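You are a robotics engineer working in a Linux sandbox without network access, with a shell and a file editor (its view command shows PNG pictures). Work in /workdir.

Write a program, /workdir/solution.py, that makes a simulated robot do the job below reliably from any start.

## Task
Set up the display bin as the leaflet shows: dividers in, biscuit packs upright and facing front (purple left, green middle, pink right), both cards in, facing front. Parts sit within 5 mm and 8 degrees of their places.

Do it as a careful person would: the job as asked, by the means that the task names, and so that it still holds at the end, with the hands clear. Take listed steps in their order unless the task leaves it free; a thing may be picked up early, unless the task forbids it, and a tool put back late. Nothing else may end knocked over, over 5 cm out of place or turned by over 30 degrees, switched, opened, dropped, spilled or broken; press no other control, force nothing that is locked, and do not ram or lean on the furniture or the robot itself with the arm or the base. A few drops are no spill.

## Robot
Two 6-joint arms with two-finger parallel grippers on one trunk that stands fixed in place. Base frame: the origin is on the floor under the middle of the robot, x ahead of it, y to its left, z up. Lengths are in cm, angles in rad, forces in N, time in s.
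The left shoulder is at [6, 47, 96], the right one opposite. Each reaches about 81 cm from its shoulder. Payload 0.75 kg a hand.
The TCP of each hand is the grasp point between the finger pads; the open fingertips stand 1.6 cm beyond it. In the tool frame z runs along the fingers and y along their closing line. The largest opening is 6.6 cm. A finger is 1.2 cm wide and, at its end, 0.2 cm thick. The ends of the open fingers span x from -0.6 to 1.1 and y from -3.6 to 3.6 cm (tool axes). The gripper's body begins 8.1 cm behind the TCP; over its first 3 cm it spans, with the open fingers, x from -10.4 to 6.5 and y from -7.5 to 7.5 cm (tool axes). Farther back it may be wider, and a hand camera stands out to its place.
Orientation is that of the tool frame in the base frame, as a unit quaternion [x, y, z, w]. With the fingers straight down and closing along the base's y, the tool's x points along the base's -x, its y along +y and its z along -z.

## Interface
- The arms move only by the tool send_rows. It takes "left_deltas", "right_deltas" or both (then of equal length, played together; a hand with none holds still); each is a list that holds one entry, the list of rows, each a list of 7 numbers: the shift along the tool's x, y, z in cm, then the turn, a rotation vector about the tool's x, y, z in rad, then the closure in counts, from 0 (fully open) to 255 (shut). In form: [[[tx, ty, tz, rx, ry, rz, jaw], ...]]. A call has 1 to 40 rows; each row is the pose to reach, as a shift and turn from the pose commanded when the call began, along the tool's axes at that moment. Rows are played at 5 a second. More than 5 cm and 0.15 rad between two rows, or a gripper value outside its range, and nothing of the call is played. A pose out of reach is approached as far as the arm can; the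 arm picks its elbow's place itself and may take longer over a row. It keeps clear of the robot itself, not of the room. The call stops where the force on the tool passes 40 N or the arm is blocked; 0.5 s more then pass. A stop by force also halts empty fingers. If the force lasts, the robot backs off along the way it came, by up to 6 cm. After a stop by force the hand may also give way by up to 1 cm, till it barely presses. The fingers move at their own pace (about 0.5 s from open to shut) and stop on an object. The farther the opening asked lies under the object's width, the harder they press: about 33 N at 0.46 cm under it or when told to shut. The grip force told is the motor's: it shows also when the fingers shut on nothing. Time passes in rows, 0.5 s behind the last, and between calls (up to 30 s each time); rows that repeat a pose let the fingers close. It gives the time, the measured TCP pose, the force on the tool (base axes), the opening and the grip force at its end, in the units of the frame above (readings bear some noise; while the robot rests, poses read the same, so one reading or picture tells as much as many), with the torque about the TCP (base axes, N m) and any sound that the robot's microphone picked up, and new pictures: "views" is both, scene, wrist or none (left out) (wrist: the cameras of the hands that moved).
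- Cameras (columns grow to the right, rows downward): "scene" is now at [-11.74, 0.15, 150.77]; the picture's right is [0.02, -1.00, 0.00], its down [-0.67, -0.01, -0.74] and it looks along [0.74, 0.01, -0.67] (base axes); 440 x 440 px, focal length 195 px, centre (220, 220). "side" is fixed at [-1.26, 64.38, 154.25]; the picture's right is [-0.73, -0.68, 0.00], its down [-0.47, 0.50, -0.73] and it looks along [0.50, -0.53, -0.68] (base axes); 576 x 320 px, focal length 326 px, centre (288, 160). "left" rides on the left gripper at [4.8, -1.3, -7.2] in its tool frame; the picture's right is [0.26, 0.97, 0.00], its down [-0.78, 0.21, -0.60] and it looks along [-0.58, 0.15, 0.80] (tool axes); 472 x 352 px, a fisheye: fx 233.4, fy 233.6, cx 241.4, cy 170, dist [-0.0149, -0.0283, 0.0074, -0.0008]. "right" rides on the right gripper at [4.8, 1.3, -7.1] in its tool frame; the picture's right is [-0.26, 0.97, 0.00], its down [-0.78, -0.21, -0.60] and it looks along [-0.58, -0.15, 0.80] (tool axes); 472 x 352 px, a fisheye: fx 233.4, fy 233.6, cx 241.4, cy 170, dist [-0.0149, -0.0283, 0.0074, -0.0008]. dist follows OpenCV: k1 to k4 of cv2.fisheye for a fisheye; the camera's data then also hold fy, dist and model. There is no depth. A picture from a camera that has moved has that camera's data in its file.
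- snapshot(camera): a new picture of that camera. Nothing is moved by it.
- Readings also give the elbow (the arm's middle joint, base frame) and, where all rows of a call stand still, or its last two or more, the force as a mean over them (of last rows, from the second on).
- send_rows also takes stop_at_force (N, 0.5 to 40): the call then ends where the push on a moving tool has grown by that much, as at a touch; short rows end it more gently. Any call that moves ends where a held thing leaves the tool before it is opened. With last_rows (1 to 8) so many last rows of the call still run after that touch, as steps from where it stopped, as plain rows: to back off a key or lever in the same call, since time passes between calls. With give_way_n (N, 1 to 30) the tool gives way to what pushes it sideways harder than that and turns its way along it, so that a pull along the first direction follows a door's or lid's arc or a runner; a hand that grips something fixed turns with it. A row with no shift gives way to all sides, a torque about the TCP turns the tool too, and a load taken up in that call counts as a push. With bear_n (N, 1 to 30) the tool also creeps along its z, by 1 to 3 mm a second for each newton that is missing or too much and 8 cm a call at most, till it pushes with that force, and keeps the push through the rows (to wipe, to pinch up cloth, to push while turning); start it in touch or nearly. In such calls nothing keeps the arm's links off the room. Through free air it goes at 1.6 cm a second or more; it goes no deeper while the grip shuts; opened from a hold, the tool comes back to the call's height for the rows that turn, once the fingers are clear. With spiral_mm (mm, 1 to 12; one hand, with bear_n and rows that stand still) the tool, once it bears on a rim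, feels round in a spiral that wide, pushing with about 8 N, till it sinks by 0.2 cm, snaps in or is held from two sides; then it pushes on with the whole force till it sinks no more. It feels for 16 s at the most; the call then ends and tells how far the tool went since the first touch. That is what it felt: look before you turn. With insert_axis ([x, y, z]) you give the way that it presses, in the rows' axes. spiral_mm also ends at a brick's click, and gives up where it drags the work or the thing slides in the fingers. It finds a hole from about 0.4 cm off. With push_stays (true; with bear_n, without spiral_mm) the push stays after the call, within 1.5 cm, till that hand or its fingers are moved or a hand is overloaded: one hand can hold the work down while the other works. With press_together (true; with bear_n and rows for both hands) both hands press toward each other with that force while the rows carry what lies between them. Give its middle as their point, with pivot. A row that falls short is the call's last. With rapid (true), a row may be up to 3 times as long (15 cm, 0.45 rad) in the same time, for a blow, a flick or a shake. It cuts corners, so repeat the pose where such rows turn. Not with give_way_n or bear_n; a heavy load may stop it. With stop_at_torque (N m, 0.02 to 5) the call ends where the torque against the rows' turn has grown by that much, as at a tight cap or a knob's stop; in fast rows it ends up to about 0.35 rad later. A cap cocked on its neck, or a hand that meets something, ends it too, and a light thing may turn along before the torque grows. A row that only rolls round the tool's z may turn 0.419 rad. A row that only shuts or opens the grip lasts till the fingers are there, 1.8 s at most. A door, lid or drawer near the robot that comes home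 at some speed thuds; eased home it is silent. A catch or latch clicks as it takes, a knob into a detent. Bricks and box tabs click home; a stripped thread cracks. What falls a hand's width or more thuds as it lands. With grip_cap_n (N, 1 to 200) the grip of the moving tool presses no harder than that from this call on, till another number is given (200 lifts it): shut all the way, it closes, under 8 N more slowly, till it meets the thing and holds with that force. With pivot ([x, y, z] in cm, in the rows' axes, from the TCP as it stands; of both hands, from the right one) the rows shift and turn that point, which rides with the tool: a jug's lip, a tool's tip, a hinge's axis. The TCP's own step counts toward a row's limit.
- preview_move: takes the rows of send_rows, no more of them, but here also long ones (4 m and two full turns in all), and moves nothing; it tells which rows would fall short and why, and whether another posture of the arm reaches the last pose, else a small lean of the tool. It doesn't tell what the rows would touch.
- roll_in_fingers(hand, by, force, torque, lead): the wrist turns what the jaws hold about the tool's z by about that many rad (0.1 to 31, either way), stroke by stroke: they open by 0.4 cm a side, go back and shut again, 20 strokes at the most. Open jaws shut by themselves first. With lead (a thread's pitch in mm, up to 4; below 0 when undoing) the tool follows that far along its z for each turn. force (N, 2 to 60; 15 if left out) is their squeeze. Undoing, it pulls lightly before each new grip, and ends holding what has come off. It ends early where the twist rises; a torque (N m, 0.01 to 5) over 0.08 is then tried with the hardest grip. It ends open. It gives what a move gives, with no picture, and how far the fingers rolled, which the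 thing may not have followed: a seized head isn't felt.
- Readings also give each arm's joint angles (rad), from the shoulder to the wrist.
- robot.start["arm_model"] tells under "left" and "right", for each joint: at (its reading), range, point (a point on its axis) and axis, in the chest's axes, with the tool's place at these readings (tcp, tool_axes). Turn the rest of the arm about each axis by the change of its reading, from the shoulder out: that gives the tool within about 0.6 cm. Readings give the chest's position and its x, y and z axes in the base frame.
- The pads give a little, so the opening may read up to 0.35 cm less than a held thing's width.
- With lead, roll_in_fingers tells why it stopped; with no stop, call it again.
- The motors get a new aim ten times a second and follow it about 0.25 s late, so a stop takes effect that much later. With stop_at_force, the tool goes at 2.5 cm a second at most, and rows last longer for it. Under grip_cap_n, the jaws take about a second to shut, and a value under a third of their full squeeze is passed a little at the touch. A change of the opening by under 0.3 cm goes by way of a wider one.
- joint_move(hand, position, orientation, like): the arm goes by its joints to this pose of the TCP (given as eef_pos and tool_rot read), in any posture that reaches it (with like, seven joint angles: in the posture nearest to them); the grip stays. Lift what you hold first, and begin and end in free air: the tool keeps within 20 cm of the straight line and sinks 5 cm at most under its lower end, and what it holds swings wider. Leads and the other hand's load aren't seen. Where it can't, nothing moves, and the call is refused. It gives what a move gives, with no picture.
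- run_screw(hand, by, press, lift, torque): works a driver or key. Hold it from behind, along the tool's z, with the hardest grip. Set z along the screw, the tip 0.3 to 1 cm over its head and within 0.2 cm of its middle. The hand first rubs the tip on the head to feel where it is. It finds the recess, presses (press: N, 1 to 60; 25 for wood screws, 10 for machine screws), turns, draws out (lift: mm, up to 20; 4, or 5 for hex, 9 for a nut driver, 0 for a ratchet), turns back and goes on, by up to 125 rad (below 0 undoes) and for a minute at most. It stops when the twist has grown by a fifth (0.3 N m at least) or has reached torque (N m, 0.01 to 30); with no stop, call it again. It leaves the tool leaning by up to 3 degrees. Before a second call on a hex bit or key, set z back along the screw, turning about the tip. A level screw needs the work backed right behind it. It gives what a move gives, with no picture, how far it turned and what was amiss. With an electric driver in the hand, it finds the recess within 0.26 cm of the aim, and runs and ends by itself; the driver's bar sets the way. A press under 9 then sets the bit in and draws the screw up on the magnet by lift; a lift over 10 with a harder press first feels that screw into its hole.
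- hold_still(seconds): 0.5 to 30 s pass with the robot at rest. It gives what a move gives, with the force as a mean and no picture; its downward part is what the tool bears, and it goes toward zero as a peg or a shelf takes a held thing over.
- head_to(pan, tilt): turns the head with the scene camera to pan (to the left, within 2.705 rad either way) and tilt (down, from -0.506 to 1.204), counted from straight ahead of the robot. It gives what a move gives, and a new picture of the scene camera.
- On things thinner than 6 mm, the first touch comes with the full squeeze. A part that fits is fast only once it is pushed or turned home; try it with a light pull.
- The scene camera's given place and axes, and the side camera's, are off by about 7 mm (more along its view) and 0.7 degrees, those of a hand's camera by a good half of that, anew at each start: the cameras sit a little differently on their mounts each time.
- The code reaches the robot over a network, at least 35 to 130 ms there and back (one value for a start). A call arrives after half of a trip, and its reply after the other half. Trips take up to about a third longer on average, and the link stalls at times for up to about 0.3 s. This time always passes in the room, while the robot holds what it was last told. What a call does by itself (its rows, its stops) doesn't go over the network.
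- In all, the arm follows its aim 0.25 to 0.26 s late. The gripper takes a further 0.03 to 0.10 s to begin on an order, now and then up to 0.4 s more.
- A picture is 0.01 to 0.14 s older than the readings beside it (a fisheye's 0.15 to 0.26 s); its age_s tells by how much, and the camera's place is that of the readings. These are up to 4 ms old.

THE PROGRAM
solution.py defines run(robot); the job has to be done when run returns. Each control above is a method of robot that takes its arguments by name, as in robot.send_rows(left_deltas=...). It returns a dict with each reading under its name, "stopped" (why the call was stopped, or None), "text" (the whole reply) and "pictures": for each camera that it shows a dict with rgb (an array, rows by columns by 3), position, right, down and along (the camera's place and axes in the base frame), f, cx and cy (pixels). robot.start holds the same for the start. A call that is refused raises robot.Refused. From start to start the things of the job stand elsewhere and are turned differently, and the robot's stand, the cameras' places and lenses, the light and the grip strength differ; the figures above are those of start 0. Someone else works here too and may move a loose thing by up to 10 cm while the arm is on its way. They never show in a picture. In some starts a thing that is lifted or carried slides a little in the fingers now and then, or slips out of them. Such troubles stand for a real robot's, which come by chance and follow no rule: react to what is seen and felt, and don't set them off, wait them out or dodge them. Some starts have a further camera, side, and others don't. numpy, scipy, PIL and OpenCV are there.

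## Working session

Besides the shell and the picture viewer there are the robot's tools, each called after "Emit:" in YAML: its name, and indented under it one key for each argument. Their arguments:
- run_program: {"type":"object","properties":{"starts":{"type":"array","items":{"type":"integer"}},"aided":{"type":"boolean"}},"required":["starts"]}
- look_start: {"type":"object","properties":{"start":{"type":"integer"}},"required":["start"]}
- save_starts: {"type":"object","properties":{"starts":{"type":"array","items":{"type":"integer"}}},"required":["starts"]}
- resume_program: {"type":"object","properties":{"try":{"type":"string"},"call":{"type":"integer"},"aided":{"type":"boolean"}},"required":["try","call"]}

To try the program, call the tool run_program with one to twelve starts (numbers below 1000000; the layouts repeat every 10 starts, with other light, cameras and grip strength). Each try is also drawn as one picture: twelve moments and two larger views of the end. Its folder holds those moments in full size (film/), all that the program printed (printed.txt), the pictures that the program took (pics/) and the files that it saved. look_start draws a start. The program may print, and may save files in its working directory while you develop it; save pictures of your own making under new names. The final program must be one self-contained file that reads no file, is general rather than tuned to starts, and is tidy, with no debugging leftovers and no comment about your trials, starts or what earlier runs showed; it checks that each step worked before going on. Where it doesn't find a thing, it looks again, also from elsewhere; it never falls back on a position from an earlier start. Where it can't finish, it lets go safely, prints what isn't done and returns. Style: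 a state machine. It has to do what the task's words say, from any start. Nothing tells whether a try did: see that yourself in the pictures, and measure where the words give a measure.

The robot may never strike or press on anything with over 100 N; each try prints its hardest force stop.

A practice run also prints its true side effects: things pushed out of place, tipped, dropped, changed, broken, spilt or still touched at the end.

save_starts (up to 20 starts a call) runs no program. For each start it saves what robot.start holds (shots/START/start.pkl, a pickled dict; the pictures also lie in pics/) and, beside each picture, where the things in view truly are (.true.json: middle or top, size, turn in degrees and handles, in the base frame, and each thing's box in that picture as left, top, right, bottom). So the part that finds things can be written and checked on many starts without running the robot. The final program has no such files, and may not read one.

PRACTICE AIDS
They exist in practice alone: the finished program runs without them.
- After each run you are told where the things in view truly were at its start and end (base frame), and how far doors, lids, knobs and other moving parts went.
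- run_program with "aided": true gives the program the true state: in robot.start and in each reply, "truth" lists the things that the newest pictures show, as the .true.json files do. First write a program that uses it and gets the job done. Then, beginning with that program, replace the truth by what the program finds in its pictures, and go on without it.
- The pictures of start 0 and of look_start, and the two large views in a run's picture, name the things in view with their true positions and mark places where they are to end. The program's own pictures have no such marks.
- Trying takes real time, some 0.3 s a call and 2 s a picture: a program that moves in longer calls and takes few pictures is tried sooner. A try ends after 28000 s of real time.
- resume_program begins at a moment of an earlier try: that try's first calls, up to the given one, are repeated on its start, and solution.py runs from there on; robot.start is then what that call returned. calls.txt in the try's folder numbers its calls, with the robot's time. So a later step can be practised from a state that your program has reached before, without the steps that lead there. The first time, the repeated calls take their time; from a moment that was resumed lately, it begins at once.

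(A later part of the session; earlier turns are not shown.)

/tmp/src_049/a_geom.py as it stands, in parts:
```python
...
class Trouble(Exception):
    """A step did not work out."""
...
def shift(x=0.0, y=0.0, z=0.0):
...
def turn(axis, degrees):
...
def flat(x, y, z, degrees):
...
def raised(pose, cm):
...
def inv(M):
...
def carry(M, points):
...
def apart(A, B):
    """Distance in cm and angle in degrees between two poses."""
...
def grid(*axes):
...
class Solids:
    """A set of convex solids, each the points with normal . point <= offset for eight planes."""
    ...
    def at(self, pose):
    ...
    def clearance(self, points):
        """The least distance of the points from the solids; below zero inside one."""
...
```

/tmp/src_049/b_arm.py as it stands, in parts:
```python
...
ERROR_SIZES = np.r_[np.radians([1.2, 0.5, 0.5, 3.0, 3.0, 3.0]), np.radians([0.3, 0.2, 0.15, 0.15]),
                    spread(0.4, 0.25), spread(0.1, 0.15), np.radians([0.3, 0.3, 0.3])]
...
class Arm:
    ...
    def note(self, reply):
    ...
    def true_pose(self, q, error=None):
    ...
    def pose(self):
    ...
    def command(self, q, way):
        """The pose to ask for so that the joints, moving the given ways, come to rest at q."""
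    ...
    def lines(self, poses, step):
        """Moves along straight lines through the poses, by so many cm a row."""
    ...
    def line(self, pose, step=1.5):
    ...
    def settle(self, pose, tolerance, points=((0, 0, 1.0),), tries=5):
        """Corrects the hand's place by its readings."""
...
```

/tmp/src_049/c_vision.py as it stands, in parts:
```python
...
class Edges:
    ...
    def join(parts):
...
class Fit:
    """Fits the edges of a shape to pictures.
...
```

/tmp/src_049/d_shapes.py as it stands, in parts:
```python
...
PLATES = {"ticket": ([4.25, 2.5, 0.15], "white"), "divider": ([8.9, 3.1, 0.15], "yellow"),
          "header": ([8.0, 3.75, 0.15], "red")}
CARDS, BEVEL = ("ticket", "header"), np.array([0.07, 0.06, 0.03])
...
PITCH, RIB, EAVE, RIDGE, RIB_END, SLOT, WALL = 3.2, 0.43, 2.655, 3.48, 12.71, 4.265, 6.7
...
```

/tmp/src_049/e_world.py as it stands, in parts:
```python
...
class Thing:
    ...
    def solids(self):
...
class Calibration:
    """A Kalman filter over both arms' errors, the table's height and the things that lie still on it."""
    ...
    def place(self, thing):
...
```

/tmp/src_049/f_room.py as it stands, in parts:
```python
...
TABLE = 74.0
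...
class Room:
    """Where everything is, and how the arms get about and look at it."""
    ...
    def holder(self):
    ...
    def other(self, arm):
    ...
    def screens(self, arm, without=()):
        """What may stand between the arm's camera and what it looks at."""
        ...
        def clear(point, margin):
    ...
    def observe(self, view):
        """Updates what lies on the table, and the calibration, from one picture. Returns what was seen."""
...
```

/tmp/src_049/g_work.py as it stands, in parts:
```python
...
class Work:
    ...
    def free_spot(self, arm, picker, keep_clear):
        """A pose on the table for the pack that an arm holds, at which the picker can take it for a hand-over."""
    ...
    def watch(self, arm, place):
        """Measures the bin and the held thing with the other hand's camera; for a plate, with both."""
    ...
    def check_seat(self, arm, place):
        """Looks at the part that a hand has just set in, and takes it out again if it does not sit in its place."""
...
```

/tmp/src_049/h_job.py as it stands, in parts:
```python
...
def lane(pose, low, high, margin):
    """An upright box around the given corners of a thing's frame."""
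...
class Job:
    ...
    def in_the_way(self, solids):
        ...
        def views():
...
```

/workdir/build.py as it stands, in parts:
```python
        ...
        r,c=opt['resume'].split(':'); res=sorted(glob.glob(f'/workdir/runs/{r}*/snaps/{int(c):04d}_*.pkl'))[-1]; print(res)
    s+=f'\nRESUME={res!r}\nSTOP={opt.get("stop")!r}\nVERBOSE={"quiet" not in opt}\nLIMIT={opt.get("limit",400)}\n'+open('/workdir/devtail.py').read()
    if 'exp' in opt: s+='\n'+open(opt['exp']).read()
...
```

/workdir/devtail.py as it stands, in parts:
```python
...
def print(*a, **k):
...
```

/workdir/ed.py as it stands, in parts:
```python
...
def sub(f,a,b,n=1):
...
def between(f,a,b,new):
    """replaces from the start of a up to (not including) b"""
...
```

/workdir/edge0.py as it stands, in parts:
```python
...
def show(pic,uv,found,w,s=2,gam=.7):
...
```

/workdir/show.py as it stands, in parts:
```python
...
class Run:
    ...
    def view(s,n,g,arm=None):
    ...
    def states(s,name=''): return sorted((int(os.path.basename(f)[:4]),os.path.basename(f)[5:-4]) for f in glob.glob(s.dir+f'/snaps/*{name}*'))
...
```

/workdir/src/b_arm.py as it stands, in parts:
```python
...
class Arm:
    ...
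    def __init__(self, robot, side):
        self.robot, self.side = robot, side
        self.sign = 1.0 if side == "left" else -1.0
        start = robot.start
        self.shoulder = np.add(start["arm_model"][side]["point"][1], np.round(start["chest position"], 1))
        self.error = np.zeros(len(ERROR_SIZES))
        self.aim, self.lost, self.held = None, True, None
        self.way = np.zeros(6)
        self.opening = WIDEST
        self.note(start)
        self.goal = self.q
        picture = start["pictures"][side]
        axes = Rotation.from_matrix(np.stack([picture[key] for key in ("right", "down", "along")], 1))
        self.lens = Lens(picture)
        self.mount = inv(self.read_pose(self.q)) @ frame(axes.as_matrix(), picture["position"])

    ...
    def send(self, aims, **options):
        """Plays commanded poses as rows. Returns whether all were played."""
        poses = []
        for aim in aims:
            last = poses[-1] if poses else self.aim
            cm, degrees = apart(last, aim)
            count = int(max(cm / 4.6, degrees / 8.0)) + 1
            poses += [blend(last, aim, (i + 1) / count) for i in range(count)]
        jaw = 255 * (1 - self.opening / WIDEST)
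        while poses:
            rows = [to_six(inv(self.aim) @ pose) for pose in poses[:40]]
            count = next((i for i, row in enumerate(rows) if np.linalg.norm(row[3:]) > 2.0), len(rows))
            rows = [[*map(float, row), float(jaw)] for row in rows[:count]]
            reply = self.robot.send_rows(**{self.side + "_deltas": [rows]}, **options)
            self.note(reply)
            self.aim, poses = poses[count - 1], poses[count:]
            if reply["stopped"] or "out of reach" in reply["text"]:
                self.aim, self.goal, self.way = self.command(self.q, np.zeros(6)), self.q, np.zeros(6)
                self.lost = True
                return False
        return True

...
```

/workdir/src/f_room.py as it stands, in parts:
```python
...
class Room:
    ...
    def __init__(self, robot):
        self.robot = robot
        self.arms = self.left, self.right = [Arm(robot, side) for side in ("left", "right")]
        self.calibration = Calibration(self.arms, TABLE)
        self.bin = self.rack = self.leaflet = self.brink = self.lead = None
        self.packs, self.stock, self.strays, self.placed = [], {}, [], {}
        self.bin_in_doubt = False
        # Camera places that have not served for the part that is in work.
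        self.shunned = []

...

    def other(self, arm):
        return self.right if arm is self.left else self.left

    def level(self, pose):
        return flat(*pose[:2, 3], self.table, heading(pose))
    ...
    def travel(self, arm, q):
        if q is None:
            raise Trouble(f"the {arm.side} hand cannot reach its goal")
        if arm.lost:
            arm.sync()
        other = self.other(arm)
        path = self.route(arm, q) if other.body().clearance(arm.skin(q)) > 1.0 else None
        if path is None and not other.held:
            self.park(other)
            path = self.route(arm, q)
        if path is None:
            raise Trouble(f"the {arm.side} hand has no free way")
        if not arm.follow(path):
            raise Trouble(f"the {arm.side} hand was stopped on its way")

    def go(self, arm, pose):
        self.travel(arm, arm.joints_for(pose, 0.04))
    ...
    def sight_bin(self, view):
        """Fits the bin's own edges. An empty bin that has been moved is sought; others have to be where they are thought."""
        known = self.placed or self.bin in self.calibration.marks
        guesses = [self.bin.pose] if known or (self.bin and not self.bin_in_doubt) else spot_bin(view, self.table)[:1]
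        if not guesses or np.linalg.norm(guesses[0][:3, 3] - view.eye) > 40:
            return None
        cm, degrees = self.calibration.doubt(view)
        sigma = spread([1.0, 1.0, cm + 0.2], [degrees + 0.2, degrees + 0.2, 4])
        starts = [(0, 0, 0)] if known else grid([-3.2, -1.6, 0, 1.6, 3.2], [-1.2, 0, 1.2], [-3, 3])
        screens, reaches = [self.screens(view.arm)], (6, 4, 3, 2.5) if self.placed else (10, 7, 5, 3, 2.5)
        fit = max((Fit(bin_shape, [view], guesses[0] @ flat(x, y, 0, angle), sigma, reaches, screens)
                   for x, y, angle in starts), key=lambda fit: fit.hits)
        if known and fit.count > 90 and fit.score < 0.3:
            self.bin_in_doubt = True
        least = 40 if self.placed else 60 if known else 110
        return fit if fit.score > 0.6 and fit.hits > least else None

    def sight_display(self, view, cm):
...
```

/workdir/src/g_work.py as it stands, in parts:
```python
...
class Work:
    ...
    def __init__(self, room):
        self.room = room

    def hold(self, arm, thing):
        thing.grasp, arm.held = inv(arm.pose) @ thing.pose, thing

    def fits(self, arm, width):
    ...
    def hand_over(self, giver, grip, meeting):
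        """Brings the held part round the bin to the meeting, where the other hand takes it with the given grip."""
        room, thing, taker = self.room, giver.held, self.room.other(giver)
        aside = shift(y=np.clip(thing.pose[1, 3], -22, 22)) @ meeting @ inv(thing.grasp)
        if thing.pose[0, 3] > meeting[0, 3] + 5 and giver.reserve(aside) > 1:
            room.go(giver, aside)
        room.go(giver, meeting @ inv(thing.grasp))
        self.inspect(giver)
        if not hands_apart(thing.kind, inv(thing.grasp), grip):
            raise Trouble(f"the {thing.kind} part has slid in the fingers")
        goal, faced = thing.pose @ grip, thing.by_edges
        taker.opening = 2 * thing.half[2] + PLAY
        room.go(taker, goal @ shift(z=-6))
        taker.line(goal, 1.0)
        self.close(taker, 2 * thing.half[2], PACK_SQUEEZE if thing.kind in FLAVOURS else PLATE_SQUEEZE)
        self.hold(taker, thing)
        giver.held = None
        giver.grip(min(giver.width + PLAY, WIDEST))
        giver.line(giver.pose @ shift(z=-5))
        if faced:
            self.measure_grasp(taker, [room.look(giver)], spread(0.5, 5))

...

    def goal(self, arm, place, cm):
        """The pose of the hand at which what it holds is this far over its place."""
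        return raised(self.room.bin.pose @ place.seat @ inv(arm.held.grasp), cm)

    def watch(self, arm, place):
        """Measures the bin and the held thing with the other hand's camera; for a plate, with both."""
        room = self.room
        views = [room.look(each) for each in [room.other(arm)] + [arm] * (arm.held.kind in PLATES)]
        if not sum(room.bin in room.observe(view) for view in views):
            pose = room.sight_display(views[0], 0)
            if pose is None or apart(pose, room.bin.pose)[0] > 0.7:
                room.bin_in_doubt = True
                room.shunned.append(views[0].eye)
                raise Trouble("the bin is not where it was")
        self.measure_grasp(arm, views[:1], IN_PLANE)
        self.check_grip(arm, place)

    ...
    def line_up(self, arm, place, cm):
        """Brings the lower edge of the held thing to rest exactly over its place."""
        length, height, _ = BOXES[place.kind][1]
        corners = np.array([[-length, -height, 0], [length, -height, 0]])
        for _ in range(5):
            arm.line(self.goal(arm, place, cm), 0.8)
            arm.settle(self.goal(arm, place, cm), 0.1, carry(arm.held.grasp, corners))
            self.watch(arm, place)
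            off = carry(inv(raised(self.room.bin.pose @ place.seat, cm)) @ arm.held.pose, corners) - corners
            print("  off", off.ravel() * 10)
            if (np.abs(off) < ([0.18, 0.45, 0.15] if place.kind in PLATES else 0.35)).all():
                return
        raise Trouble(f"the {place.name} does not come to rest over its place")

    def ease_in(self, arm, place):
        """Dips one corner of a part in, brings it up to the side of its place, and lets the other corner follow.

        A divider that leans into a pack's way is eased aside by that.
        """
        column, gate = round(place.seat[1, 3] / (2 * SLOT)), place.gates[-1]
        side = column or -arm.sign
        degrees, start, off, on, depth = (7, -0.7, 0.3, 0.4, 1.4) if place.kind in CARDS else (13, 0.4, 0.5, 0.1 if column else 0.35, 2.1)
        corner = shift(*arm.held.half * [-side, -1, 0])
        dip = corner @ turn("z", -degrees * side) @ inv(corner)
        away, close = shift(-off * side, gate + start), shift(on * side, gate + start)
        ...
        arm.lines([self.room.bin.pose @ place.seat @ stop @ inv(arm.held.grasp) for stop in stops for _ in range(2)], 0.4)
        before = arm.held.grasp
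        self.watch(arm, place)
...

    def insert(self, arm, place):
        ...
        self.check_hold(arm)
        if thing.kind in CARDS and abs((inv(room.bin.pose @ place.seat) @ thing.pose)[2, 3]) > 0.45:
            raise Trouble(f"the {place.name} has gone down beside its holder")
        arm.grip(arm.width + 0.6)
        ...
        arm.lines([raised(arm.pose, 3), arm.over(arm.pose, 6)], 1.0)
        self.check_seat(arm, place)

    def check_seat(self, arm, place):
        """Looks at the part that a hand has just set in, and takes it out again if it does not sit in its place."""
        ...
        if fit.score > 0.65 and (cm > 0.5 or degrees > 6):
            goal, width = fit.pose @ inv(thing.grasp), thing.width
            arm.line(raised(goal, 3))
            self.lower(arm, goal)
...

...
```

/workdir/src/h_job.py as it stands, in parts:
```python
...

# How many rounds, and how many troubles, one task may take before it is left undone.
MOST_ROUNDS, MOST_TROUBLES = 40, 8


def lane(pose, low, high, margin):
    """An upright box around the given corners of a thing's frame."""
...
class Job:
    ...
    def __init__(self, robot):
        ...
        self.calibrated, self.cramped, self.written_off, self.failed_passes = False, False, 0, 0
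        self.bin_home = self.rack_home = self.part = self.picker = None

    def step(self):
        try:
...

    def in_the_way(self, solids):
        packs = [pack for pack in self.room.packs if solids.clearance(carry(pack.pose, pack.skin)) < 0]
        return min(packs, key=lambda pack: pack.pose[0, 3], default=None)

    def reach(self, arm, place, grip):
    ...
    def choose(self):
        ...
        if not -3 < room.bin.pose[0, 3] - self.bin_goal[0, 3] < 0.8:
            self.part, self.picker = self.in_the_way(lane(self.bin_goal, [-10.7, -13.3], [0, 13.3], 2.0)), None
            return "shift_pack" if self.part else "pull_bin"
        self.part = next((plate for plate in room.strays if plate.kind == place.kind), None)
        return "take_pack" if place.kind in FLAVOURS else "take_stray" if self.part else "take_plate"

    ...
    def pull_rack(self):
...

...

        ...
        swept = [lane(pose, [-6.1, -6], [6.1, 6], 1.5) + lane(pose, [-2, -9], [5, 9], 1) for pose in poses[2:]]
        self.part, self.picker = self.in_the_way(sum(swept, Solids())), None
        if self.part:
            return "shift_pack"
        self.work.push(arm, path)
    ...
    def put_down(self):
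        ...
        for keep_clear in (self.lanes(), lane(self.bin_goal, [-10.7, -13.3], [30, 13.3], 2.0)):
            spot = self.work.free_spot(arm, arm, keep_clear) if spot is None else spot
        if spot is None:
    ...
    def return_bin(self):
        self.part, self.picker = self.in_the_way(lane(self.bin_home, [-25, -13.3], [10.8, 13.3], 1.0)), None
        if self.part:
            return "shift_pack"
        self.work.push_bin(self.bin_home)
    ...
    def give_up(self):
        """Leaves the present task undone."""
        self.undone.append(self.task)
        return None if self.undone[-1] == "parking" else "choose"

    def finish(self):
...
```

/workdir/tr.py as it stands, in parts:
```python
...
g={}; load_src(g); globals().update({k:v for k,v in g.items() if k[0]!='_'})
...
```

View /workdir/v/a.png

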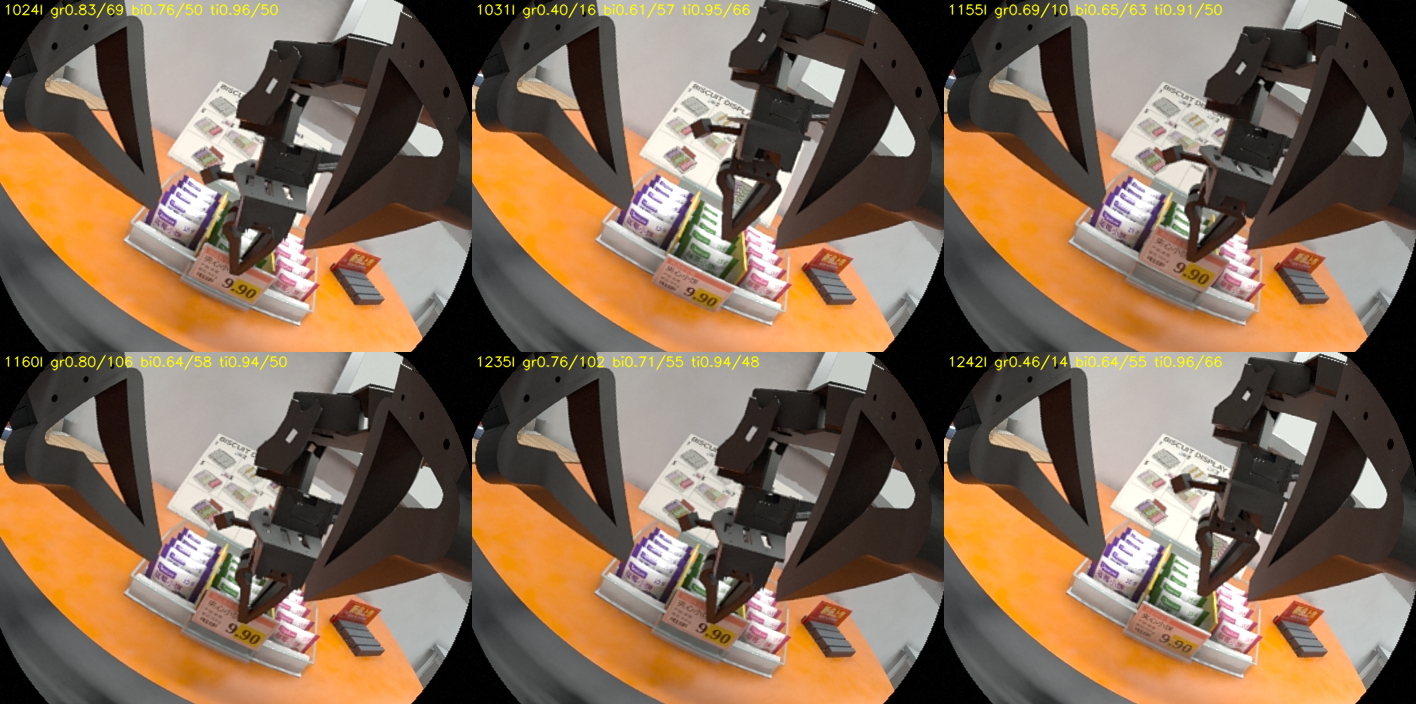

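```bash
cd /workdir; cat ed.py; cat > e1.py <<'E'
from ed import *
# 1 bin multi-start
between('f','        starts = [(0, 0, 0)] if known else grid(','        if known and fit.count > 90 and fit.score < 0.3:','''        screens, reaches = [self.screens(view.arm)], (6, 4, 3, 2.5) if self.placed else (10, 7, 5, 3, 2.5)
        fit = Fit(bin_shape, [view], guesses[0], sigma, reaches, screens)
        if not self.placed and (not known or fit.count > 90):
            # The ribs look alike, so a fit may be off by one of them.
            fits = [Fit(bin_shape, [view], guesses[0] @ flat(x * PITCH, y, 0, angle), sigma, reaches, screens)
                    for x, y, angle in grid([-1, -0.5, 0, 0.5, 1], [-1.2, 0, 1.2], [-3, 3])]
            fit = max([fit, *fits], key=lambda each: 2 * each.hits - each.count + (25 if known and each is fit else 0))
''')
# 2 both arms lose their commanded pose
sub('b','''        self.aim, self.lost, self.held = None, True, None
''','''        self.aim, self.lost, self.held, self.partner = None, True, None, None
''')
sub('b','''                self.aim, self.goal, self.way = self.command(self.q, np.zeros(6)), self.q, np.zeros(6)
                self.lost = True
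                return False
''','''                # That resets the commanded poses of both hands.
                for arm in (self, self.partner):
                    arm.note(reply)
                    arm.aim, arm.goal, arm.way, arm.lost = arm.command(arm.q, np.zeros(6)), arm.q, np.zeros(6), True
                return False
''')
sub('f','''        self.calibration = Calibration(self.arms, TABLE)
''','''        self.left.partner, self.right.partner = self.right, self.left
        self.calibration = Calibration(self.arms, TABLE)
''')
sub('f','''            raise Trouble(f"the {arm.side} hand was stopped on its way")
''','''            raise Trouble(f"the {arm.side} hand was stopped on its way")
        arm.lost = apart(arm.pose, arm.true_pose(q))[0] > 0.6
''')
sub('f','''    def other(self, arm):
        return self.right if arm is self.left else self.left

''','')
import re
for k in 'fgh':
    import glob
    f=glob.glob('/workdir/src/%s_*.py'%k)[0]; s=open(f).read()
    s=re.sub(r'(?:self\.room|room|self)\.other\(([a-z_.]+)\)',r'\1.partner',s); open(f,'w').write(s)
# 3 settle the taker
sub('g','''        taker.line(goal, 1.0)
''','''        taker.line(goal, 1.0)
        taker.settle(goal, 0.35, tries=2)
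''')
# 4 keep the cleared strip clear
sub('h','''    def in_the_way(self, solids):
        packs = [pack for pack in self.room.packs if solids.clearance(carry(pack.pose, pack.skin)) < 0]
        return min(packs, key=lambda pack: pack.pose[0, 3], default=None)
''','''    def blocked(self, solids):
        """Whether a pack lies in the way; it is then the part to work on, and is not to be laid down there again."""
        packs = [pack for pack in self.room.packs if solids.clearance(carry(pack.pose, pack.skin)) < 0]
        self.part, self.picker = min(packs, key=lambda pack: pack.pose[0, 3], default=None), None
        self.way = self.way + solids if packs else Solids()
        return bool(packs)
''')
sub('h','''        self.bin_home = self.rack_home = self.part = self.picker = None
''','''        self.bin_home = self.rack_home = self.part = self.picker = None
        self.way = Solids()
''')
sub('h','''            self.part, self.picker = self.in_the_way(lane(self.bin_goal, [-10.7, -13.3], [0, 13.3], 2.0)), None
            return "shift_pack" if self.part else "pull_bin"
''','''            return "shift_pack" if self.blocked(lane(self.bin_goal, [-10.7, -13.3], [0, 13.3], 2.0)) else "pull_bin"
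''')
sub('h','''        self.part, self.picker = self.in_the_way(sum(swept, Solids())), None
        if self.part:
''','''        if self.blocked(sum(swept, Solids())):
''')
sub('h','''        self.part, self.picker = self.in_the_way(lane(self.bin_home, [-25, -13.3], [10.8, 13.3], 1.0)), None
        if self.part:
''','''        if self.blocked(lane(self.bin_home, [-25, -13.3], [10.8, 13.3], 1.0)):
''')
sub('h','self.work.free_spot(arm, arm, keep_clear) if','self.work.free_spot(arm, arm, keep_clear + self.way) if')
# 5 ticket
between('g','    def goal(self, arm, place, cm):','    def watch(self','''    def seat(self, place):
        """The pose to aim a part at."""
        return self.room.bin.pose @ place.seat @ shift(z=self.trim)

    def goal(self, arm, place, cm):
        """The pose of the hand at which what it holds is this far over its place."""
        return raised(self.seat(place) @ inv(arm.held.grasp), cm)

    def aim_anew(self, place, pose):
        """After a card has gone down before or behind its holder, aims a little the other way."""
        ahead = (inv(self.seat(place)) @ pose)[2, 3]
        if place.kind in CARDS and abs(ahead) > 0.15:
            self.trim = np.clip(self.trim - 0.2 * np.sign(ahead), -0.5, 0.5)

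''')
sub('g','''        self.room = room

    def hold''','''        self.room = room
        # By how many cm the part in work is aimed to the front of its place.
        self.trim = 0.0

    def hold''')
sub('g','inv(raised(self.room.bin.pose @ place.seat, cm))','inv(raised(self.seat(place), cm))')
between('g','        A divider that leans into a pack','        before = arm.held.grasp','''        A divider that leans into a pack's way is eased aside by that. The ticket's corner is also led back against
        the bin's front wall, which stands higher than the lip of its holder.
        """
        column, gate = round(place.seat[1, 3] / (2 * SLOT)), place.gates[-1]
        side = column or -arm.sign
        if place.kind in CARDS:
            degrees, start, off, on, depth, back = 7, -0.7, 0.3, 0.4, 1.4, 0.45
        else:
            degrees, start, off, on, depth, back = 13, 0.4, 0.5, 0.1 if column else 0.35, 2.1, 0.0
        corner = shift(*arm.held.half * [-side, -1, 0])
        dip = corner @ turn("z", -degrees * side) @ inv(corner)
        away, close = shift(-off * side, gate + start), shift(on * side, gate + start)
        stops = [away, away @ dip @ shift(z=-back), close @ dip @ shift(z=-back / 3), close @ shift(0, -depth, -back / 3)]
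        arm.lines([self.seat(place) @ stop @ inv(arm.held.grasp) for stop in stops for _ in range(2)], 0.4)
''')
sub('g','''        if thing.kind in CARDS and abs((inv(room.bin.pose @ place.seat) @ thing.pose)[2, 3]) > 0.45:
''','''        if thing.kind in CARDS and abs((inv(self.seat(place)) @ thing.pose)[2, 3]) > 0.65:
            self.aim_anew(place, thing.pose)
''')
sub('g','''        self.check_seat(arm, place)
''','''        self.check_seat(arm, place)
        self.trim = 0.0
''')
sub('g','''            goal, width = fit.pose @ inv(thing.grasp), thing.width
''','''            self.aim_anew(place, fit.pose)
            goal, width = fit.pose @ inv(thing.grasp), thing.width
''')
# 6 stop placing after three tasks left undone
sub('h','''# How many rounds, and how many troubles, one task may take before it is left undone.
MOST_ROUNDS, MOST_TROUBLES = 40, 8
''','''# How many rounds, and how many troubles, one task may take before it is left undone.
MOST_ROUNDS, MOST_TROUBLES = 40, 8
# With so many tasks left undone, no more parts are set in.
MOST_UNDONE = 3
''')
sub('h','''        self.undone.append(self.task)
        return None if self.undone[-1] == "parking" else "choose"
''','''        task = self.task
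        self.undone.append(task)
        while len(self.undone) >= MOST_UNDONE and self.place:
            self.undone.append(self.place.name)
        return None if task == "parking" else "choose"
''')
E
python e1.py; grep -n "\.other(" src/*.py *.py | cut -c1-120 | head; grep -n "def load_src" -A12 show.py devtools.py | head -30;  grep -n "def job" -A14 show.py
```

```text
import glob
def path(f): return glob.glob('/workdir/src/'+f+'*')[0] if '/' not in f else f
def sub(f,a,b,n=1):
    f=path(f); s=open(f).read(); assert a in s,(f,a); open(f,'w').write(s.replace(a,b,n))
def between(f,a,b,new):
    """replaces from the start of a up to (not including) b"""
    f=path(f); s=open(f).read(); i=s.index(a); j=s.index(b,i+1) if b else len(s); open(f,'w').write(s[:i]+new+s[j:])
exp_a.py:12:    giver = room.left if pack.pose[1, 3] > 0 else room.right; taker = room.other(giver)
exp_f.py:12:    taker = room.other(arm)
exp_f.py:27:    room, thing, w = job.room, arm.held, job.room.other(arm)
exp_g.py:12:    taker = room.other(arm)
exp_g.py:27:    room, thing, w = job.room, arm.held, job.room.other(arm)
exp_g.py:96:    room.look_at(room.other(arm), plate.pose[:3, 3], (-0.5, 0.8, 0.5), 22)
exp_g.py:97:    room.park(room.other(arm))
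exp_k.py:2:    room, work = job.room, job.work; arm = room.holder; place = job.place; thing = arm.held; watcher = room.o
exp_mess.py:12:    taker = room.other(arm)
exp_mess.py:27:    room, thing, w = job.room, arm.held, job.room.other(arm)
devtools.py:6:def load_src(g):
devtools.py-7-    for f in sorted(glob.glob('/workdir/src/*.py')): exec(compile(open(f).read(),f,'exec'),g)
devtools.py-8-    NS['g']=g
devtools.py-9-def truth(s):
devtools.py-10-    seen={}
devtools.py-11-    for c in ['scene','side','left','right']:
devtools.py-12-        try: d=json.load(open(f'/workdir/shots/{s%10}/pics/000_{c}.true.json'))
devtools.py-13-        except Exception: continue
devtools.py-14-        for t in d['things']: seen[(t['name'],tuple(t['centre']))]=t
devtools.py-15-    return list(seen.values())
devtools.py-16-def paint(view,items,s=1.5,gam=.8):
devtools.py-17-    """items: (shape, pose[, colour])"""
devtools.py-18-    g=NS['g']; im=cv2.resize((255*(np.clip(view.rgb-6,0,255)/255.)**gam).astype(np.uint8),None,fx=s,fy=s,interpolation=cv2.INTER_CUBIC)
22:    def job(s,call,g,robot=None,state='*'):
23-        f=sorted(glob.glob(f'{s.dir}/snaps/{call:04d}_{state}.pkl'))[-1] if call>=0 else sorted(glob.glob(f'{s.dir}/snaps/*.pkl'))[-1]
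24-        class U(pickle.Unpickler):
25-            def persistent_load(u,p): return robot if p=='robot' else None if p=='none' else g['PLACES'][p] if isinstance(p,int) else g[p]
26-        job=U(open(f,'rb')).load()[1]
27-        vars(job.room).setdefault("bin_in_doubt", False); vars(job.room).setdefault("strays", []); vars(job.room).setdefault("brink", None); vars(job.room).setdefault("shunned", []); vars(job).setdefault("failed_passes", 0)
28-        for t in [*job.room.parts, job.room.bin, job.room.rack, job.room.leaflet, job.room.left.held, job.room.right.held]:
29-            if t and not hasattr(t, "way_round_known"): t.way_round_known, t.rest = True, g['Thing'](t.kind, None).rest
30-        if "pack" in vars(job): job.part = vars(job).pop("pack")
31-        return job
32-    def painted(s,n,sc,raw=False,crop=None):
33-        im=cv2.resize((255*(s.rgb(n)/255.)**.8).astype(np.uint8),None,fx=sc,fy=sc,interpolation=cv2.INTER_CUBIC); best={}
34-        for f in s.log['fits']:
35-            if f['n']==n and f['uv'] is not None:
36-                key=(f['kind'],) if f['kind'] in('bin','group') else (f['kind'],*np.round(f['pose'][:3,3]/3))
```

```bash
cd /workdir; python - <<'E'
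from ed import *
sub('/workdir/show.py','''        if "pack" in vars(job)''','''        job.room.left.partner, job.room.right.partner = job.room.right, job.room.left; vars(job.work).setdefault("trim", 0.0); vars(job).setdefault("way", g['Solids']())
        if "pack" in vars(job)''')
sub('/workdir/devtail.py','''    if "pack" in vars(job)''','''    job.room.left.partner, job.room.right.partner = job.room.right, job.room.left; vars(job.work).setdefault("trim", 0.0)
    if "pack" in vars(job)''')
E
cat > t59.py <<'E'
"""replays surveys, listing the bin fits: t59.py RUN.."""
from tr import *
import time
sb=Room.sight_bin; fits=[]
def sight(self,view):
    f=sb(self,view)
    if f: fits.append((view.arm.side[0],f))
    return f
Room.sight_bin=sight
for name in sys.argv[1:]:
    r=Run(name); st=r.states(); i=[k for k,s in enumerate(st) if s[1]=='survey'][0]; lo,hi=st[i][0],st[i+1][0]
    job=r.job(lo,g); room=job.room; t=time.time(); fits.clear(); track=[]
    for n in r.views:
        if lo<=n<=hi:
            arm=getattr(room,r.views[n]['side']); k=len(fits); room.observe(r.view(n,g,arm))
            if len(fits)>k: track.append(room.bin.pose)
    old=r.job(hi,g).room
    print(name,'%.0fs'%(time.time()-t),len(room.packs),'d %.2f'%apart(room.bin.pose,old.bin.pose)[0],' '.join('%s%.2f/%d(%.1f)'%(s,f.score,f.count,apart(f.pose,p)[0]) for (s,f),p in zip(fits,[track[0]]+track)),'jump %.2f'%max(apart(a,b)[0] for a,b in zip(track,track[1:])),flush=True)
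E
(python t59.py 049_start64 049_start52 049_start56 049_start57 049_start58 049_start59 049_start60 049_start61 049_start62 > /tmp/a.txt 2>&1 & python t59.py 049_start63 049_start65 049_start66 048_start44 048_start45 048_start47 037_start32 037_start35 048_start54 > /tmp/b.txt 2>&1; wait); cat /tmp/a.txt /tmp/b.txt
```

```text
049_start64 37s 15 d 1.99 l0.82/196(0.2) l0.80/202(0.2) l0.66/191(0.1) l0.77/234(0.1) r0.78/222(2.6) r0.81/191(0.0) r0.70/175(0.1) r0.83/210(0.1) jump 0.36
049_start52 34s 15 d 0.00 l0.83/217(0.1) l0.78/203(0.1) l0.66/191(0.1) l0.77/230(0.1) r0.77/206(1.1) r0.78/236(0.1) r0.64/192(0.1) r0.77/235(0.1) jump 0.38
049_start56 33s 15 d 0.04 l0.83/192(0.2) l0.79/206(0.1) l0.63/190(0.1) l0.76/232(0.3) r0.77/208(1.2) r0.84/199(0.2) r0.77/222(0.1) jump 0.81
049_start57 36s 15 d 0.02 l0.82/244(0.1) l0.82/238(0.9) l0.67/181(0.1) l0.81/232(0.1) r0.80/215(3.1) r0.80/239(0.2) r0.66/189(0.1) r0.78/233(0.1) jump 3.08
049_start58 35s 15 d 0.00 l0.89/228(0.1) l0.87/200(0.1) l0.65/193(0.1) l0.81/237(0.1) r0.80/218(0.6) r0.87/211(0.2) r0.78/241(0.1) jump 0.37
049_start59 33s 15 d 0.03 l0.85/163(0.2) l0.84/200(0.4) l0.61/186(0.1) l0.81/251(0.0) r0.94/214(0.4) r0.85/237(0.2) r0.61/188(0.1) r0.79/226(0.1) jump 0.42
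049_start60 32s 15 d 0.01 l0.85/236(0.4) l0.85/214(0.4) l0.65/190(0.1) l0.82/238(0.1) r0.85/199(1.4) r0.82/242(0.1) r0.78/220(0.1) jump 1.25
049_start61 30s 15 d 0.02 l0.87/220(0.1) l0.87/242(0.2) l0.67/192(0.1) l0.82/236(0.8) r0.84/223(0.2) r0.90/204(0.2) r0.80/231(0.1) jump 0.75
049_start62 35s 15 d 0.01 l0.80/201(0.1) l0.84/204(0.2) l0.62/189(0.1) l0.83/220(0.1) r0.82/186(1.1) r0.87/238(0.2) r0.80/215(0.1) jump 0.15
049_start63 40s 15 d 0.04 l0.82/241(0.3) l0.80/205(0.2) l0.68/191(0.1) l0.78/231(0.1) r0.80/199(1.5) r0.81/229(0.1) r0.64/191(0.1) r0.75/229(0.0) jump 0.57
049_start65 32s 15 d 0.02 l0.95/132(0.1) l0.84/229(0.1) l0.81/227(0.0) r0.78/162(1.6) r0.96/168(0.1) r0.86/239(0.1) r0.60/189(0.1) r0.78/240(0.1) jump 0.98
049_start66 32s 15 d 0.03 l0.77/192(0.3) l0.79/206(0.2) l0.61/190(0.1) l0.77/229(0.1) r0.82/193(1.2) r0.81/205(0.2) r0.61/191(0.1) r0.79/215(0.0) jump 1.12
048_start44 28s 15 d 0.02 l0.83/199(0.2) l0.86/241(0.1) l0.64/192(0.1) l0.79/236(0.1) r0.93/201(0.4) r0.89/211(0.1) r0.64/192(0.1) r0.77/233(0.1) jump 0.41
048_start45 37s 16 d 0.03 l0.91/128(0.1) l0.81/226(0.1) l0.64/189(0.1) l0.80/246(0.0) r0.75/155(0.9) r0.86/220(0.3) r0.77/236(0.0) r0.63/189(0.1) r0.73/223(0.1) jump 0.76
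048_start47 33s 15 d 0.03 l0.84/230(0.2) l0.82/250(0.8) l0.76/236(0.1) r0.80/215(3.1) r0.86/203(0.1) r0.61/187(0.0) r0.81/223(0.1) jump 3.07
037_start32 33s 15 d 0.02 l0.89/239(0.1) l0.80/202(0.1) l0.67/191(0.1) l0.75/240(0.1) r0.83/220(1.2) r0.81/226(0.1) r0.78/230(0.0) jump 0.37
037_start35 33s 15 d 0.04 l0.91/125(0.2) l0.81/232(0.1) l0.63/191(0.1) l0.82/225(0.1) r0.77/164(1.0) r0.97/153(0.2) r0.85/240(0.1) r0.80/231(0.1) jump 0.86
048_start54 35s 15 d 0.03 l0.85/195(0.1) l0.82/201(0.2) l0.63/190(0.1) l0.82/226(0.1) r0.78/216(0.3) r0.84/235(0.1) r0.61/190(0.1) r0.81/232(0.1) jump 0.31
```

```bash
cd /workdir; python t56.py 049_start57 | grep -v "False$" | head -34 | cut -c1-120; python - <<'E'
from tr import *
for name in ('049_start57','048_start47','037_start37'):
    r=Run(name)
    print([(f['n'],r.views[f['n']]['side'][0],f['pose'][:2,3].round(1).tolist()) for f in r.log['fits'] if f['kind']=='bin' and 104<f['n']<240 and f['score']>.6][:14])
    job=r.job(r.states()[-1][0],g); print([(a.error*ERROR_SIZES)[10:13].round(1) for a in job.room.arms],[np.degrees(a.error*ERROR_SIZES)[:6].round(1) for a in job.room.arms])
E
```

```text
     bin fit 0.82/244 [49.56 -1.24 74.25] -1.2
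44 left [ 36.  11. 107.] seen 4 packs 10 table 74.27 bin (array([49.51, -1.31, 74.27]), -1.2) True
     bin fit 0.82/238 [48.76 -1.83 74.13] -1.9
59 left [33.  5. 94.] seen 2 packs 11 table 74.24 bin (array([48.67, -1.93, 74.24]), -2.0) True
     bin fit 0.67/181 [48.76 -1.89 74.26] -1.9
62 left [51. 18. 93.] seen 2 packs 11 table 74.25 bin (array([48.7 , -1.89, 74.25]), -2.0) True
     bin fit 0.81/232 [48.74 -1.93 74.24] -2.0
65 left [41.  6. 95.] seen 1 packs 11 table 74.25 bin (array([48.72, -1.88, 74.25]), -1.9) True
     bin fit 0.80/215 [51.2   0.01 73.99] 0.6
79 right [ 36. -11. 105.] seen 4 packs 15 table 74.14 bin (array([51.07,  0.11, 74.14]), 0.6) True
     bin fit 0.80/239 [51.17  0.17 73.99] 0.7
94 right [36. -7. 94.] seen 2 packs 15 table 74.11 bin (array([51.11,  0.2 , 74.11]), 0.7) True
     bin fit 0.66/189 [51.08  0.24 74.03] 0.5
97 right [ 53. -20.  93.] seen 1 packs 15 table 74.10 bin (array([51.1,  0.2, 74.1]), 0.6) True
     bin fit 0.78/233 [51.09  0.25 74.09] 0.6
100 right [43. -8. 95.] seen 2 packs 15 table 74.10 bin (array([51.08,  0.21, 74.1 ]), 0.6) True
pink [ 58.5 -19.4  75.1] -66
purple [71.2 34.3 75.1] -77
green [67.  46.1 75.1] -114
pink [58.9 22.5 75.1] -108
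purple [47.4 21.3 75.1] -105
green [53.8 45.1 75.1] -91
green [54.4 33.4 75.1] -56
pink [45.1 46.1 75.1] -67
pink [33.8 32.4 75.1] -73
purple [ 34.4 -31.7  75.1] -118
purple [37.3 21.3 75.1] -89
purple [ 57.4 -46.3  75.1] -59
green [ 56.6 -33.3  75.1] 82
pink [ 31.5 -15.1  75.1] -86
green [ 39.1 -44.4  75.1] -101
[(119, 'l', [51.1, 0.2]), (135, 'l', [39.4, 0.0]), (135, 'l', [39.4, 0.0]), (135, 'l', [39.4, 0.0]), (135, 'l', [39.4, 0.0]), (135, 'l', [42.6, -0.1]), (135, 'l', [42.6, -0.1]), (135, 'l', [42.6, -0.1]), (135, 'l', [42.6, -0.1]), (135, 'l', [42.6, -0.1]), (135, 'l', [45.8, -0.3]), (135, 'l', [45.8, -0.3]), (135, 'l', [45.8, -0.3]), (135, 'l', [45.8, -0.3])]
[array([ 0.2,  0.2, -0. ]), array([-0.2, -0.2, -0. ])] [array([ 1.9,  0.2,  0.2, -4.5,  3.7,  2.3]), array([ 0.7, -0.2,  0.1, -0.4, -0.5, -2.4])]
[(106, 'r', [51.2, 0.2]), (121, 'l', [51.2, 0.1]), (137, 'l', [39.2, -0.0]), (137, 'l', [39.2, -0.0]), (137, 'l', [39.2, -0.0]), (137, 'l', [39.2, -0.0]), (137, 'l', [42.4, -0.1]), (137, 'l', [42.4, -0.1]), (137, 'l', [42.4, -0.1]), (137, 'l', [42.4, -0.1]), (137, 'l', [42.4, -0.1]), (137, 'l', [45.6, -0.2]), (137, 'l', [45.6, -0.2]), (137, 'l', [45.6, -0.2])]
[array([ 0.2,  0.2, -0. ]), array([-0.2, -0.2,  0. ])] [array([ 1.8,  0.4,  0.1, -4.6,  3.8,  2.2]), array([ 0.7, -0.1,  0.1, -0.5, -0.5, -2.4])]
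[(106, 'r', [51.2, 0.2]), (116, 'r', [51.2, 0.2]), (119, 'l', [51.1, 0.2]), (135, 'l', [39.1, 0.2]), (135, 'l', [39.1, 0.2]), (135, 'l', [39.1, 0.2]), (135, 'l', [39.1, 0.2]), (135, 'l', [42.3, 0.1]), (135, 'l', [42.3, 0.1]), (135, 'l', [42.3, 0.1]), (135, 'l', [42.3, 0.1]), (135, 'l', [42.3, 0.1]), (135, 'l', [45.5, -0.0]), (135, 'l', [45.5, -0.0])]
[array([0.1, 0.3, 0. ]), array([-0.1, -0.3, -0. ])] [array([ 1.9,  0.6, -0. , -4.5,  3.8,  2.4]), array([ 0.7, -0.2,  0.1, -0.4, -0.5, -2.4])]
```

```bash
cd /workdir; python build.py resume=049_start52:1002 "stop=len(job.room.placed)>=19" limit=200
```

```text
/workdir/runs/049_start52/snaps/1002_insert.pkl
2885 lines
```

Emit:
resume_program:
  try: "049_start52"
  call: 1002

```text
start 52: the program ran to its end; ended at 1980 s after 89 calls; force stops 0; side effects: none; picture: runs/050_start52/film.png
truly, at the start (base frame, cm): bin divider middle [74.1, -34.7, 77.6], turned -62.0 degrees; bin divider middle [76.8, -33.3, 77.6], turned -62.0 degrees; price ticket middle [71.3, -36.2, 77.0], turned -62.0 degrees; header card middle [79.5, -31.9, 78.2], turned -62.0 degrees; blueberry biscuit pack middle [55.3, -44.6, 75.0], turned -111.0 degrees; blueberry biscuit pack middle [37.5, 21.7, 75.0], turned -108.0 degrees; blueberry biscuit pack middle [70.6, 33.8, 75.0], turned -66.0 degrees; blueberry biscuit pack middle [44.4, -31.9, 75.0], turned -126.0 degrees; blueberry biscuit pack middle [54.1, 21.6, 75.0], turned -116.0 degrees; matcha biscuit pack middle [54.1, -32.3, 75.0], turned -86.0 degrees; matcha biscuit pack middle [53.1, 32.3, 75.0], turned -8.0 degrees; matcha biscuit pack middle [45.4, -47.0, 75.0], turned -69.0 degrees; matcha biscuit pack middle [53.4, 48.6, 75.0], turned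 -85.0 degrees; matcha biscuit pack middle [62.5, 49.3, 75.0], turned -83.0 degrees; strawberry biscuit pack middle [43.9, 31.8, 75.0], turned -84.0 degrees; strawberry biscuit pack middle [45.7, -20.1, 75.0], turned -98.0 degrees
truly, at the end (base frame, cm): bin divider middle [42.3, 4.7, 77.5], turned -176.0 degrees; bin divider middle [42.9, -4.0, 77.5], turned -176.0 degrees; price ticket middle [32.7, -0.4, 77.1], turned -86.0 degrees; header card middle [52.6, 0.9, 82.7], turned -86.0 degrees; blueberry biscuit pack middle [48.6, 9.4, 77.2], turned -86.0 degrees; blueberry biscuit pack middle [45.2, 8.9, 77.3], turned -86.0 degrees; blueberry biscuit pack middle [35.5, 8.3, 77.3], turned -86.0 degrees; blueberry biscuit pack middle [42.2, 9.0, 77.2], turned -86.0 degrees; blueberry biscuit pack middle [39.0, 8.5, 77.2], turned -86.0 degrees; matcha biscuit pack middle [36.0, -0.1, 77.3], turned -86.0 degrees; matcha biscuit pack middle [42.4, 0.1, 77.3], turned -86.0 degrees; matcha biscuit pack middle [39.2, 0.4, 77.3], turned -86.0 degrees; matcha biscuit pack middle [48.8, 0.6, 77.3], turned -86.0 degrees; matcha biscuit pack middle [45.6, 0.3, 77.3], turned -86.0 degrees; strawberry biscuit pack middle [46.5, -8.3, 77.2], turned -86.0 degrees; strawberry biscuit pack middle [39.8, -8.4, 77.3], turned -86.0 degrees
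  grasp 0.94/49 [-0.5  2.1  0.  -0.  -0.   0.2] 0.19
  grasp 0.90/50 [ 0.2 -1.6  0.1 -0.  -0.  -0.4] 0.19
  off [-0.05 -0.98 -0.3  -0.05 -1.63 -0.18]
  display 0.81/92 [ 1.8 -1.7  0.7 -0.1  0.   0.5]
  grasp 0.92/50 [-0.8  1.   0.1 -0.  -0.   0.2] 0.22
placed price ticket 0.97/66 [ 0.9  1.9 -0.7 -0.5 -0.3  0.8]
  rack 0.97/94 [ 0.1 -0.1  0.7 -0.1  0.  -0. ]
  plate 3 0.78/63 [-0.8 -0.7  1.3  2.1 -0.1  0.2]
  grasp 1.00/79 [ 1.8 -0.8  0.7 -0.1 -0.1  0.1] 0.19
  display 0.79/113 [ 1.8 -0.2  0.3 -0.1 -0.   0.4]
  grasp 0.98/78 [ 0.2  0.5  0.8 -0.3 -0.  -0.1] 0.19
  off [ 0.14  3.03 -0.09  0.14  2.9   0.13]
header card, insert: the right hand met something on its way down
  grasp 1.00/78 [ 0.2  0.2  0.3  0.  -0.1  1.7] 0.19
  display 0.75/250 [ 0.4 -1.4  1.3 -0.1 -0.   0.8]
  grasp 0.99/81 [ 1.4 -2.3  0.9 -0.1  0.2 -0.4] 0.19
  off [ 1.5   2.16  0.68  1.5   1.17 -0.16]
placed header card 0.74/85 [ 0.3  0.6  0.5  1.7  1.1 -0.2]
  table 74.20 offsets [array([-0.3,  0.4, -0.4, -1.7, -2.1, -2.1]), array([-0.8,  0.3, -0.8,  0.2,  1.8, -2.9])]
   bin [42.47 -0.19] 2.6
   rack [ 54.59 -33.56] 22.5
   0 packs: 
calls 1091 pictures 14 robot time 1980.4 real 117 cpu 19
```

```bash
cd /workdir; grep "^==" runs/050_start52/trace.txt | paste -sd' '; python tr.py 050_start52 1040 1091 | grep " r " | cut -c1-120; python - <<'E'
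from tr import *
r=Run('050_start52'); print([(n,v['side']) for n,v in r.views.items()]); print(PLATES)
E
```

```text
== 1002 insert t=0 == 1030 choose t=1884 == 1030 take_plate t=1884 == 1040 choose t=1901 == 1040 insert t=1901 == 1061 recover t=1928 == 1065 choose t=1938 == 1065 insert t=1938
1040 r fol [ 59.2 -34.1  90.9] tilt 35 miss [-0.07 -0.02  0.01] F [4.1, 0.4, -2.0] w 0.19 q2 0.863 q3 0.84
1041 r fol [ 48.1 -34.1  90.9] tilt 35 miss [-0.12 -0.03 -0.03] F [5.2, 0.4, -1.7] w 0.19 q2 0.449 q3 1.58
1042 r fol [52.5 -2.3 95.8] tilt 35 miss [-0.16  0.1   0.05] F [-6.3, -5.0, -1.4] w 0.19 q2 0.949 q3 0.51
1046 r fol [52.8 -1.8 90.9] tilt 35 miss [-0.03 -0.06 -0.04] F [1.7, 0.2, 0.8] w 0.19 q2 0.972 q3 0.63
1047 r fol [52.8 -1.8 89.4] tilt 35 miss [-0.1  -0.08 -0.02] F [0.9, 0.1, 1.7] w 0.19 q2 0.977 q3 0.67
1049 r fol [52.8 -1.8 89.4] tilt 35 miss [-0.14 -0.1  -0.15] F [-1.7, -0.9, 0.0] w 0.19 q2 0.977 q3 0.67
1050 r set [52.8 -1.8 89.4] tilt 35 miss [ 0.06  0.01 -0.1 ] F [-1.7, -1.9, -0.1] w 0.19 q2 0.977 q3 0.67
1051 r set [52.8 -1.8 89.4] tilt 35 miss [0.07 0.12 0.63] F [-2.5, -2.5, -1.4] w 0.19 q2 0.977 q3 0.67
1052 r set [52.8 -1.8 89.4] tilt 35 miss [-0.23 -0.11 -0.81] F [1.6, 1.9, -1.1] w 0.19 q2 0.977 q3 0.67
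1053 r set [52.8 -1.8 89.4] tilt 35 miss [-0.02 -0.01 -0.02] F [-1.6, -1.3, -2.0] w 0.19 q2 0.977 q3 0.67
1058 r fol [52.9 -1.8 87.7] tilt 35 miss [0.1  0.09 0.9 ] F [-0.1, 0.2, 7.7] w 0.22 q2 0.990 q3 0.70
1059 r set [52.9 -1.8 87.7] tilt 35 miss [0.07 0.17 0.68] F [-5.3, -4.3, 6.2] w 0.22 q2 0.990 q3 0.70
1060 r set [52.9 -1.8 87.7] tilt 35 miss [0.08 0.16 0.65] F [1.5, 1.1, 7.9] w 0.19 q2 0.990 q3 0.70
1061 r set [52.9 -1.8 87.7] tilt 35 miss [0.1  0.16 0.64] F [3.7, 3.0, 10.2] w 0.19 q2 0.990 q3 0.70
1065 r fol [52.5 -2.1 96.4] tilt 36 miss [-0.08  0.09 -0.03] F [-3.6, -2.4, -1.5] w 0.19 q2 0.942 q3 0.51
1066 r fol [52.5 -2.2 95.8] tilt 35 miss [-0.1   0.03 -0.09] F [-7.0, -5.7, -0.9] w 0.19 q2 0.949 q3 0.51
1070 r fol [52.9 -1.9 90.8] tilt 37 miss [-0.17  0.02 -0.3 ] F [1.2, 1.5, 1.0] w 0.19 q2 0.956 q3 0.68
1071 r fol [52.9 -1.9 89.3] tilt 37 miss [-0.13  0.1   0.04] F [-0.2, 0.7, 1.5] w 0.19 q2 0.964 q3 0.71
1075 r fol [52.9 -1.9 89.3] tilt 37 miss [-0.16  0.04 -0.34] F [0.2, -0.8, 0.1] w 0.19 q2 0.964 q3 0.71
1076 r set [52.9 -1.9 89.3] tilt 37 miss [0.02 0.19 0.32] F [1.2, 0.5, -2.0] w 0.19 q2 0.964 q3 0.71
1077 r set [52.9 -1.9 89.3] tilt 37 miss [-0.13  0.06  0.01] F [1.4, 0.4, -2.0] w 0.19 q2 0.964 q3 0.71
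1078 r set [52.9 -1.9 89.3] tilt 37 miss [-0.05  0.14  0.18] F [-6.2, -3.8, -0.4] w 0.19 q2 0.964 q3 0.71
1079 r set [52.9 -1.9 89.3] tilt 37 miss [-0.13 -0.04 -0.45] F [7.4, 5.6, -1.0] w 0.19 q2 0.964 q3 0.71
1080 r set [52.9 -1.9 89.3] tilt 37 miss [-0.02 -0.04  0.27] F [3.8, 3.4, -2.2] w 0.19 q2 0.964 q3 0.71
1085 r fol [53.  -1.7 87.9] tilt 36 miss [ 0.04 -0.07  0.15] F [1.6, 0.7, 0.5] w 0.19 q2 0.984 q3 0.72
1086 r fol [53.  -1.7 86.6] tilt 36 miss [ 0.05 -0.06  0.16] F [1.5, 0.8, 1.5] w 0.22 q2 0.995 q3 0.74
1087 r gri [53.  -1.7 86.6] tilt 36 miss [-0.11 -0.1  -0.31] F [-5.2, -3.7, 0.1] w 0.8 q2 0.995 q3 0.74
1088 r fol [52.9 -1.8 92.3] tilt 36 miss [-0.03 -0.01  0.13] F [1.4, 1.7, -2.0] w 0.8 q2 0.962 q3 0.61
1091 r fol [ 36.3 -44.4 101.7] tilt 7 miss [-0.12  0.08  0.06] F [3.1, -0.7, 0.4] w 0.8 q2 -0.250 q3 2.00
[(1008, 'left'), (1017, 'left'), (1019, 'right'), (1022, 'left'), (1024, 'right'), (1029, 'left'), (1033, 'right'), (1045, 'left'), (1055, 'left'), (1057, 'right'), (1069, 'left'), (1082, 'left'), (1084, 'right'), (1090, 'left')]
{'ticket': ([4.25, 2.5, 0.15], 'white'), 'divider': ([8.9, 3.1, 0.15], 'yellow'), 'header': ([8.0, 3.75, 0.15], 'red')}
```

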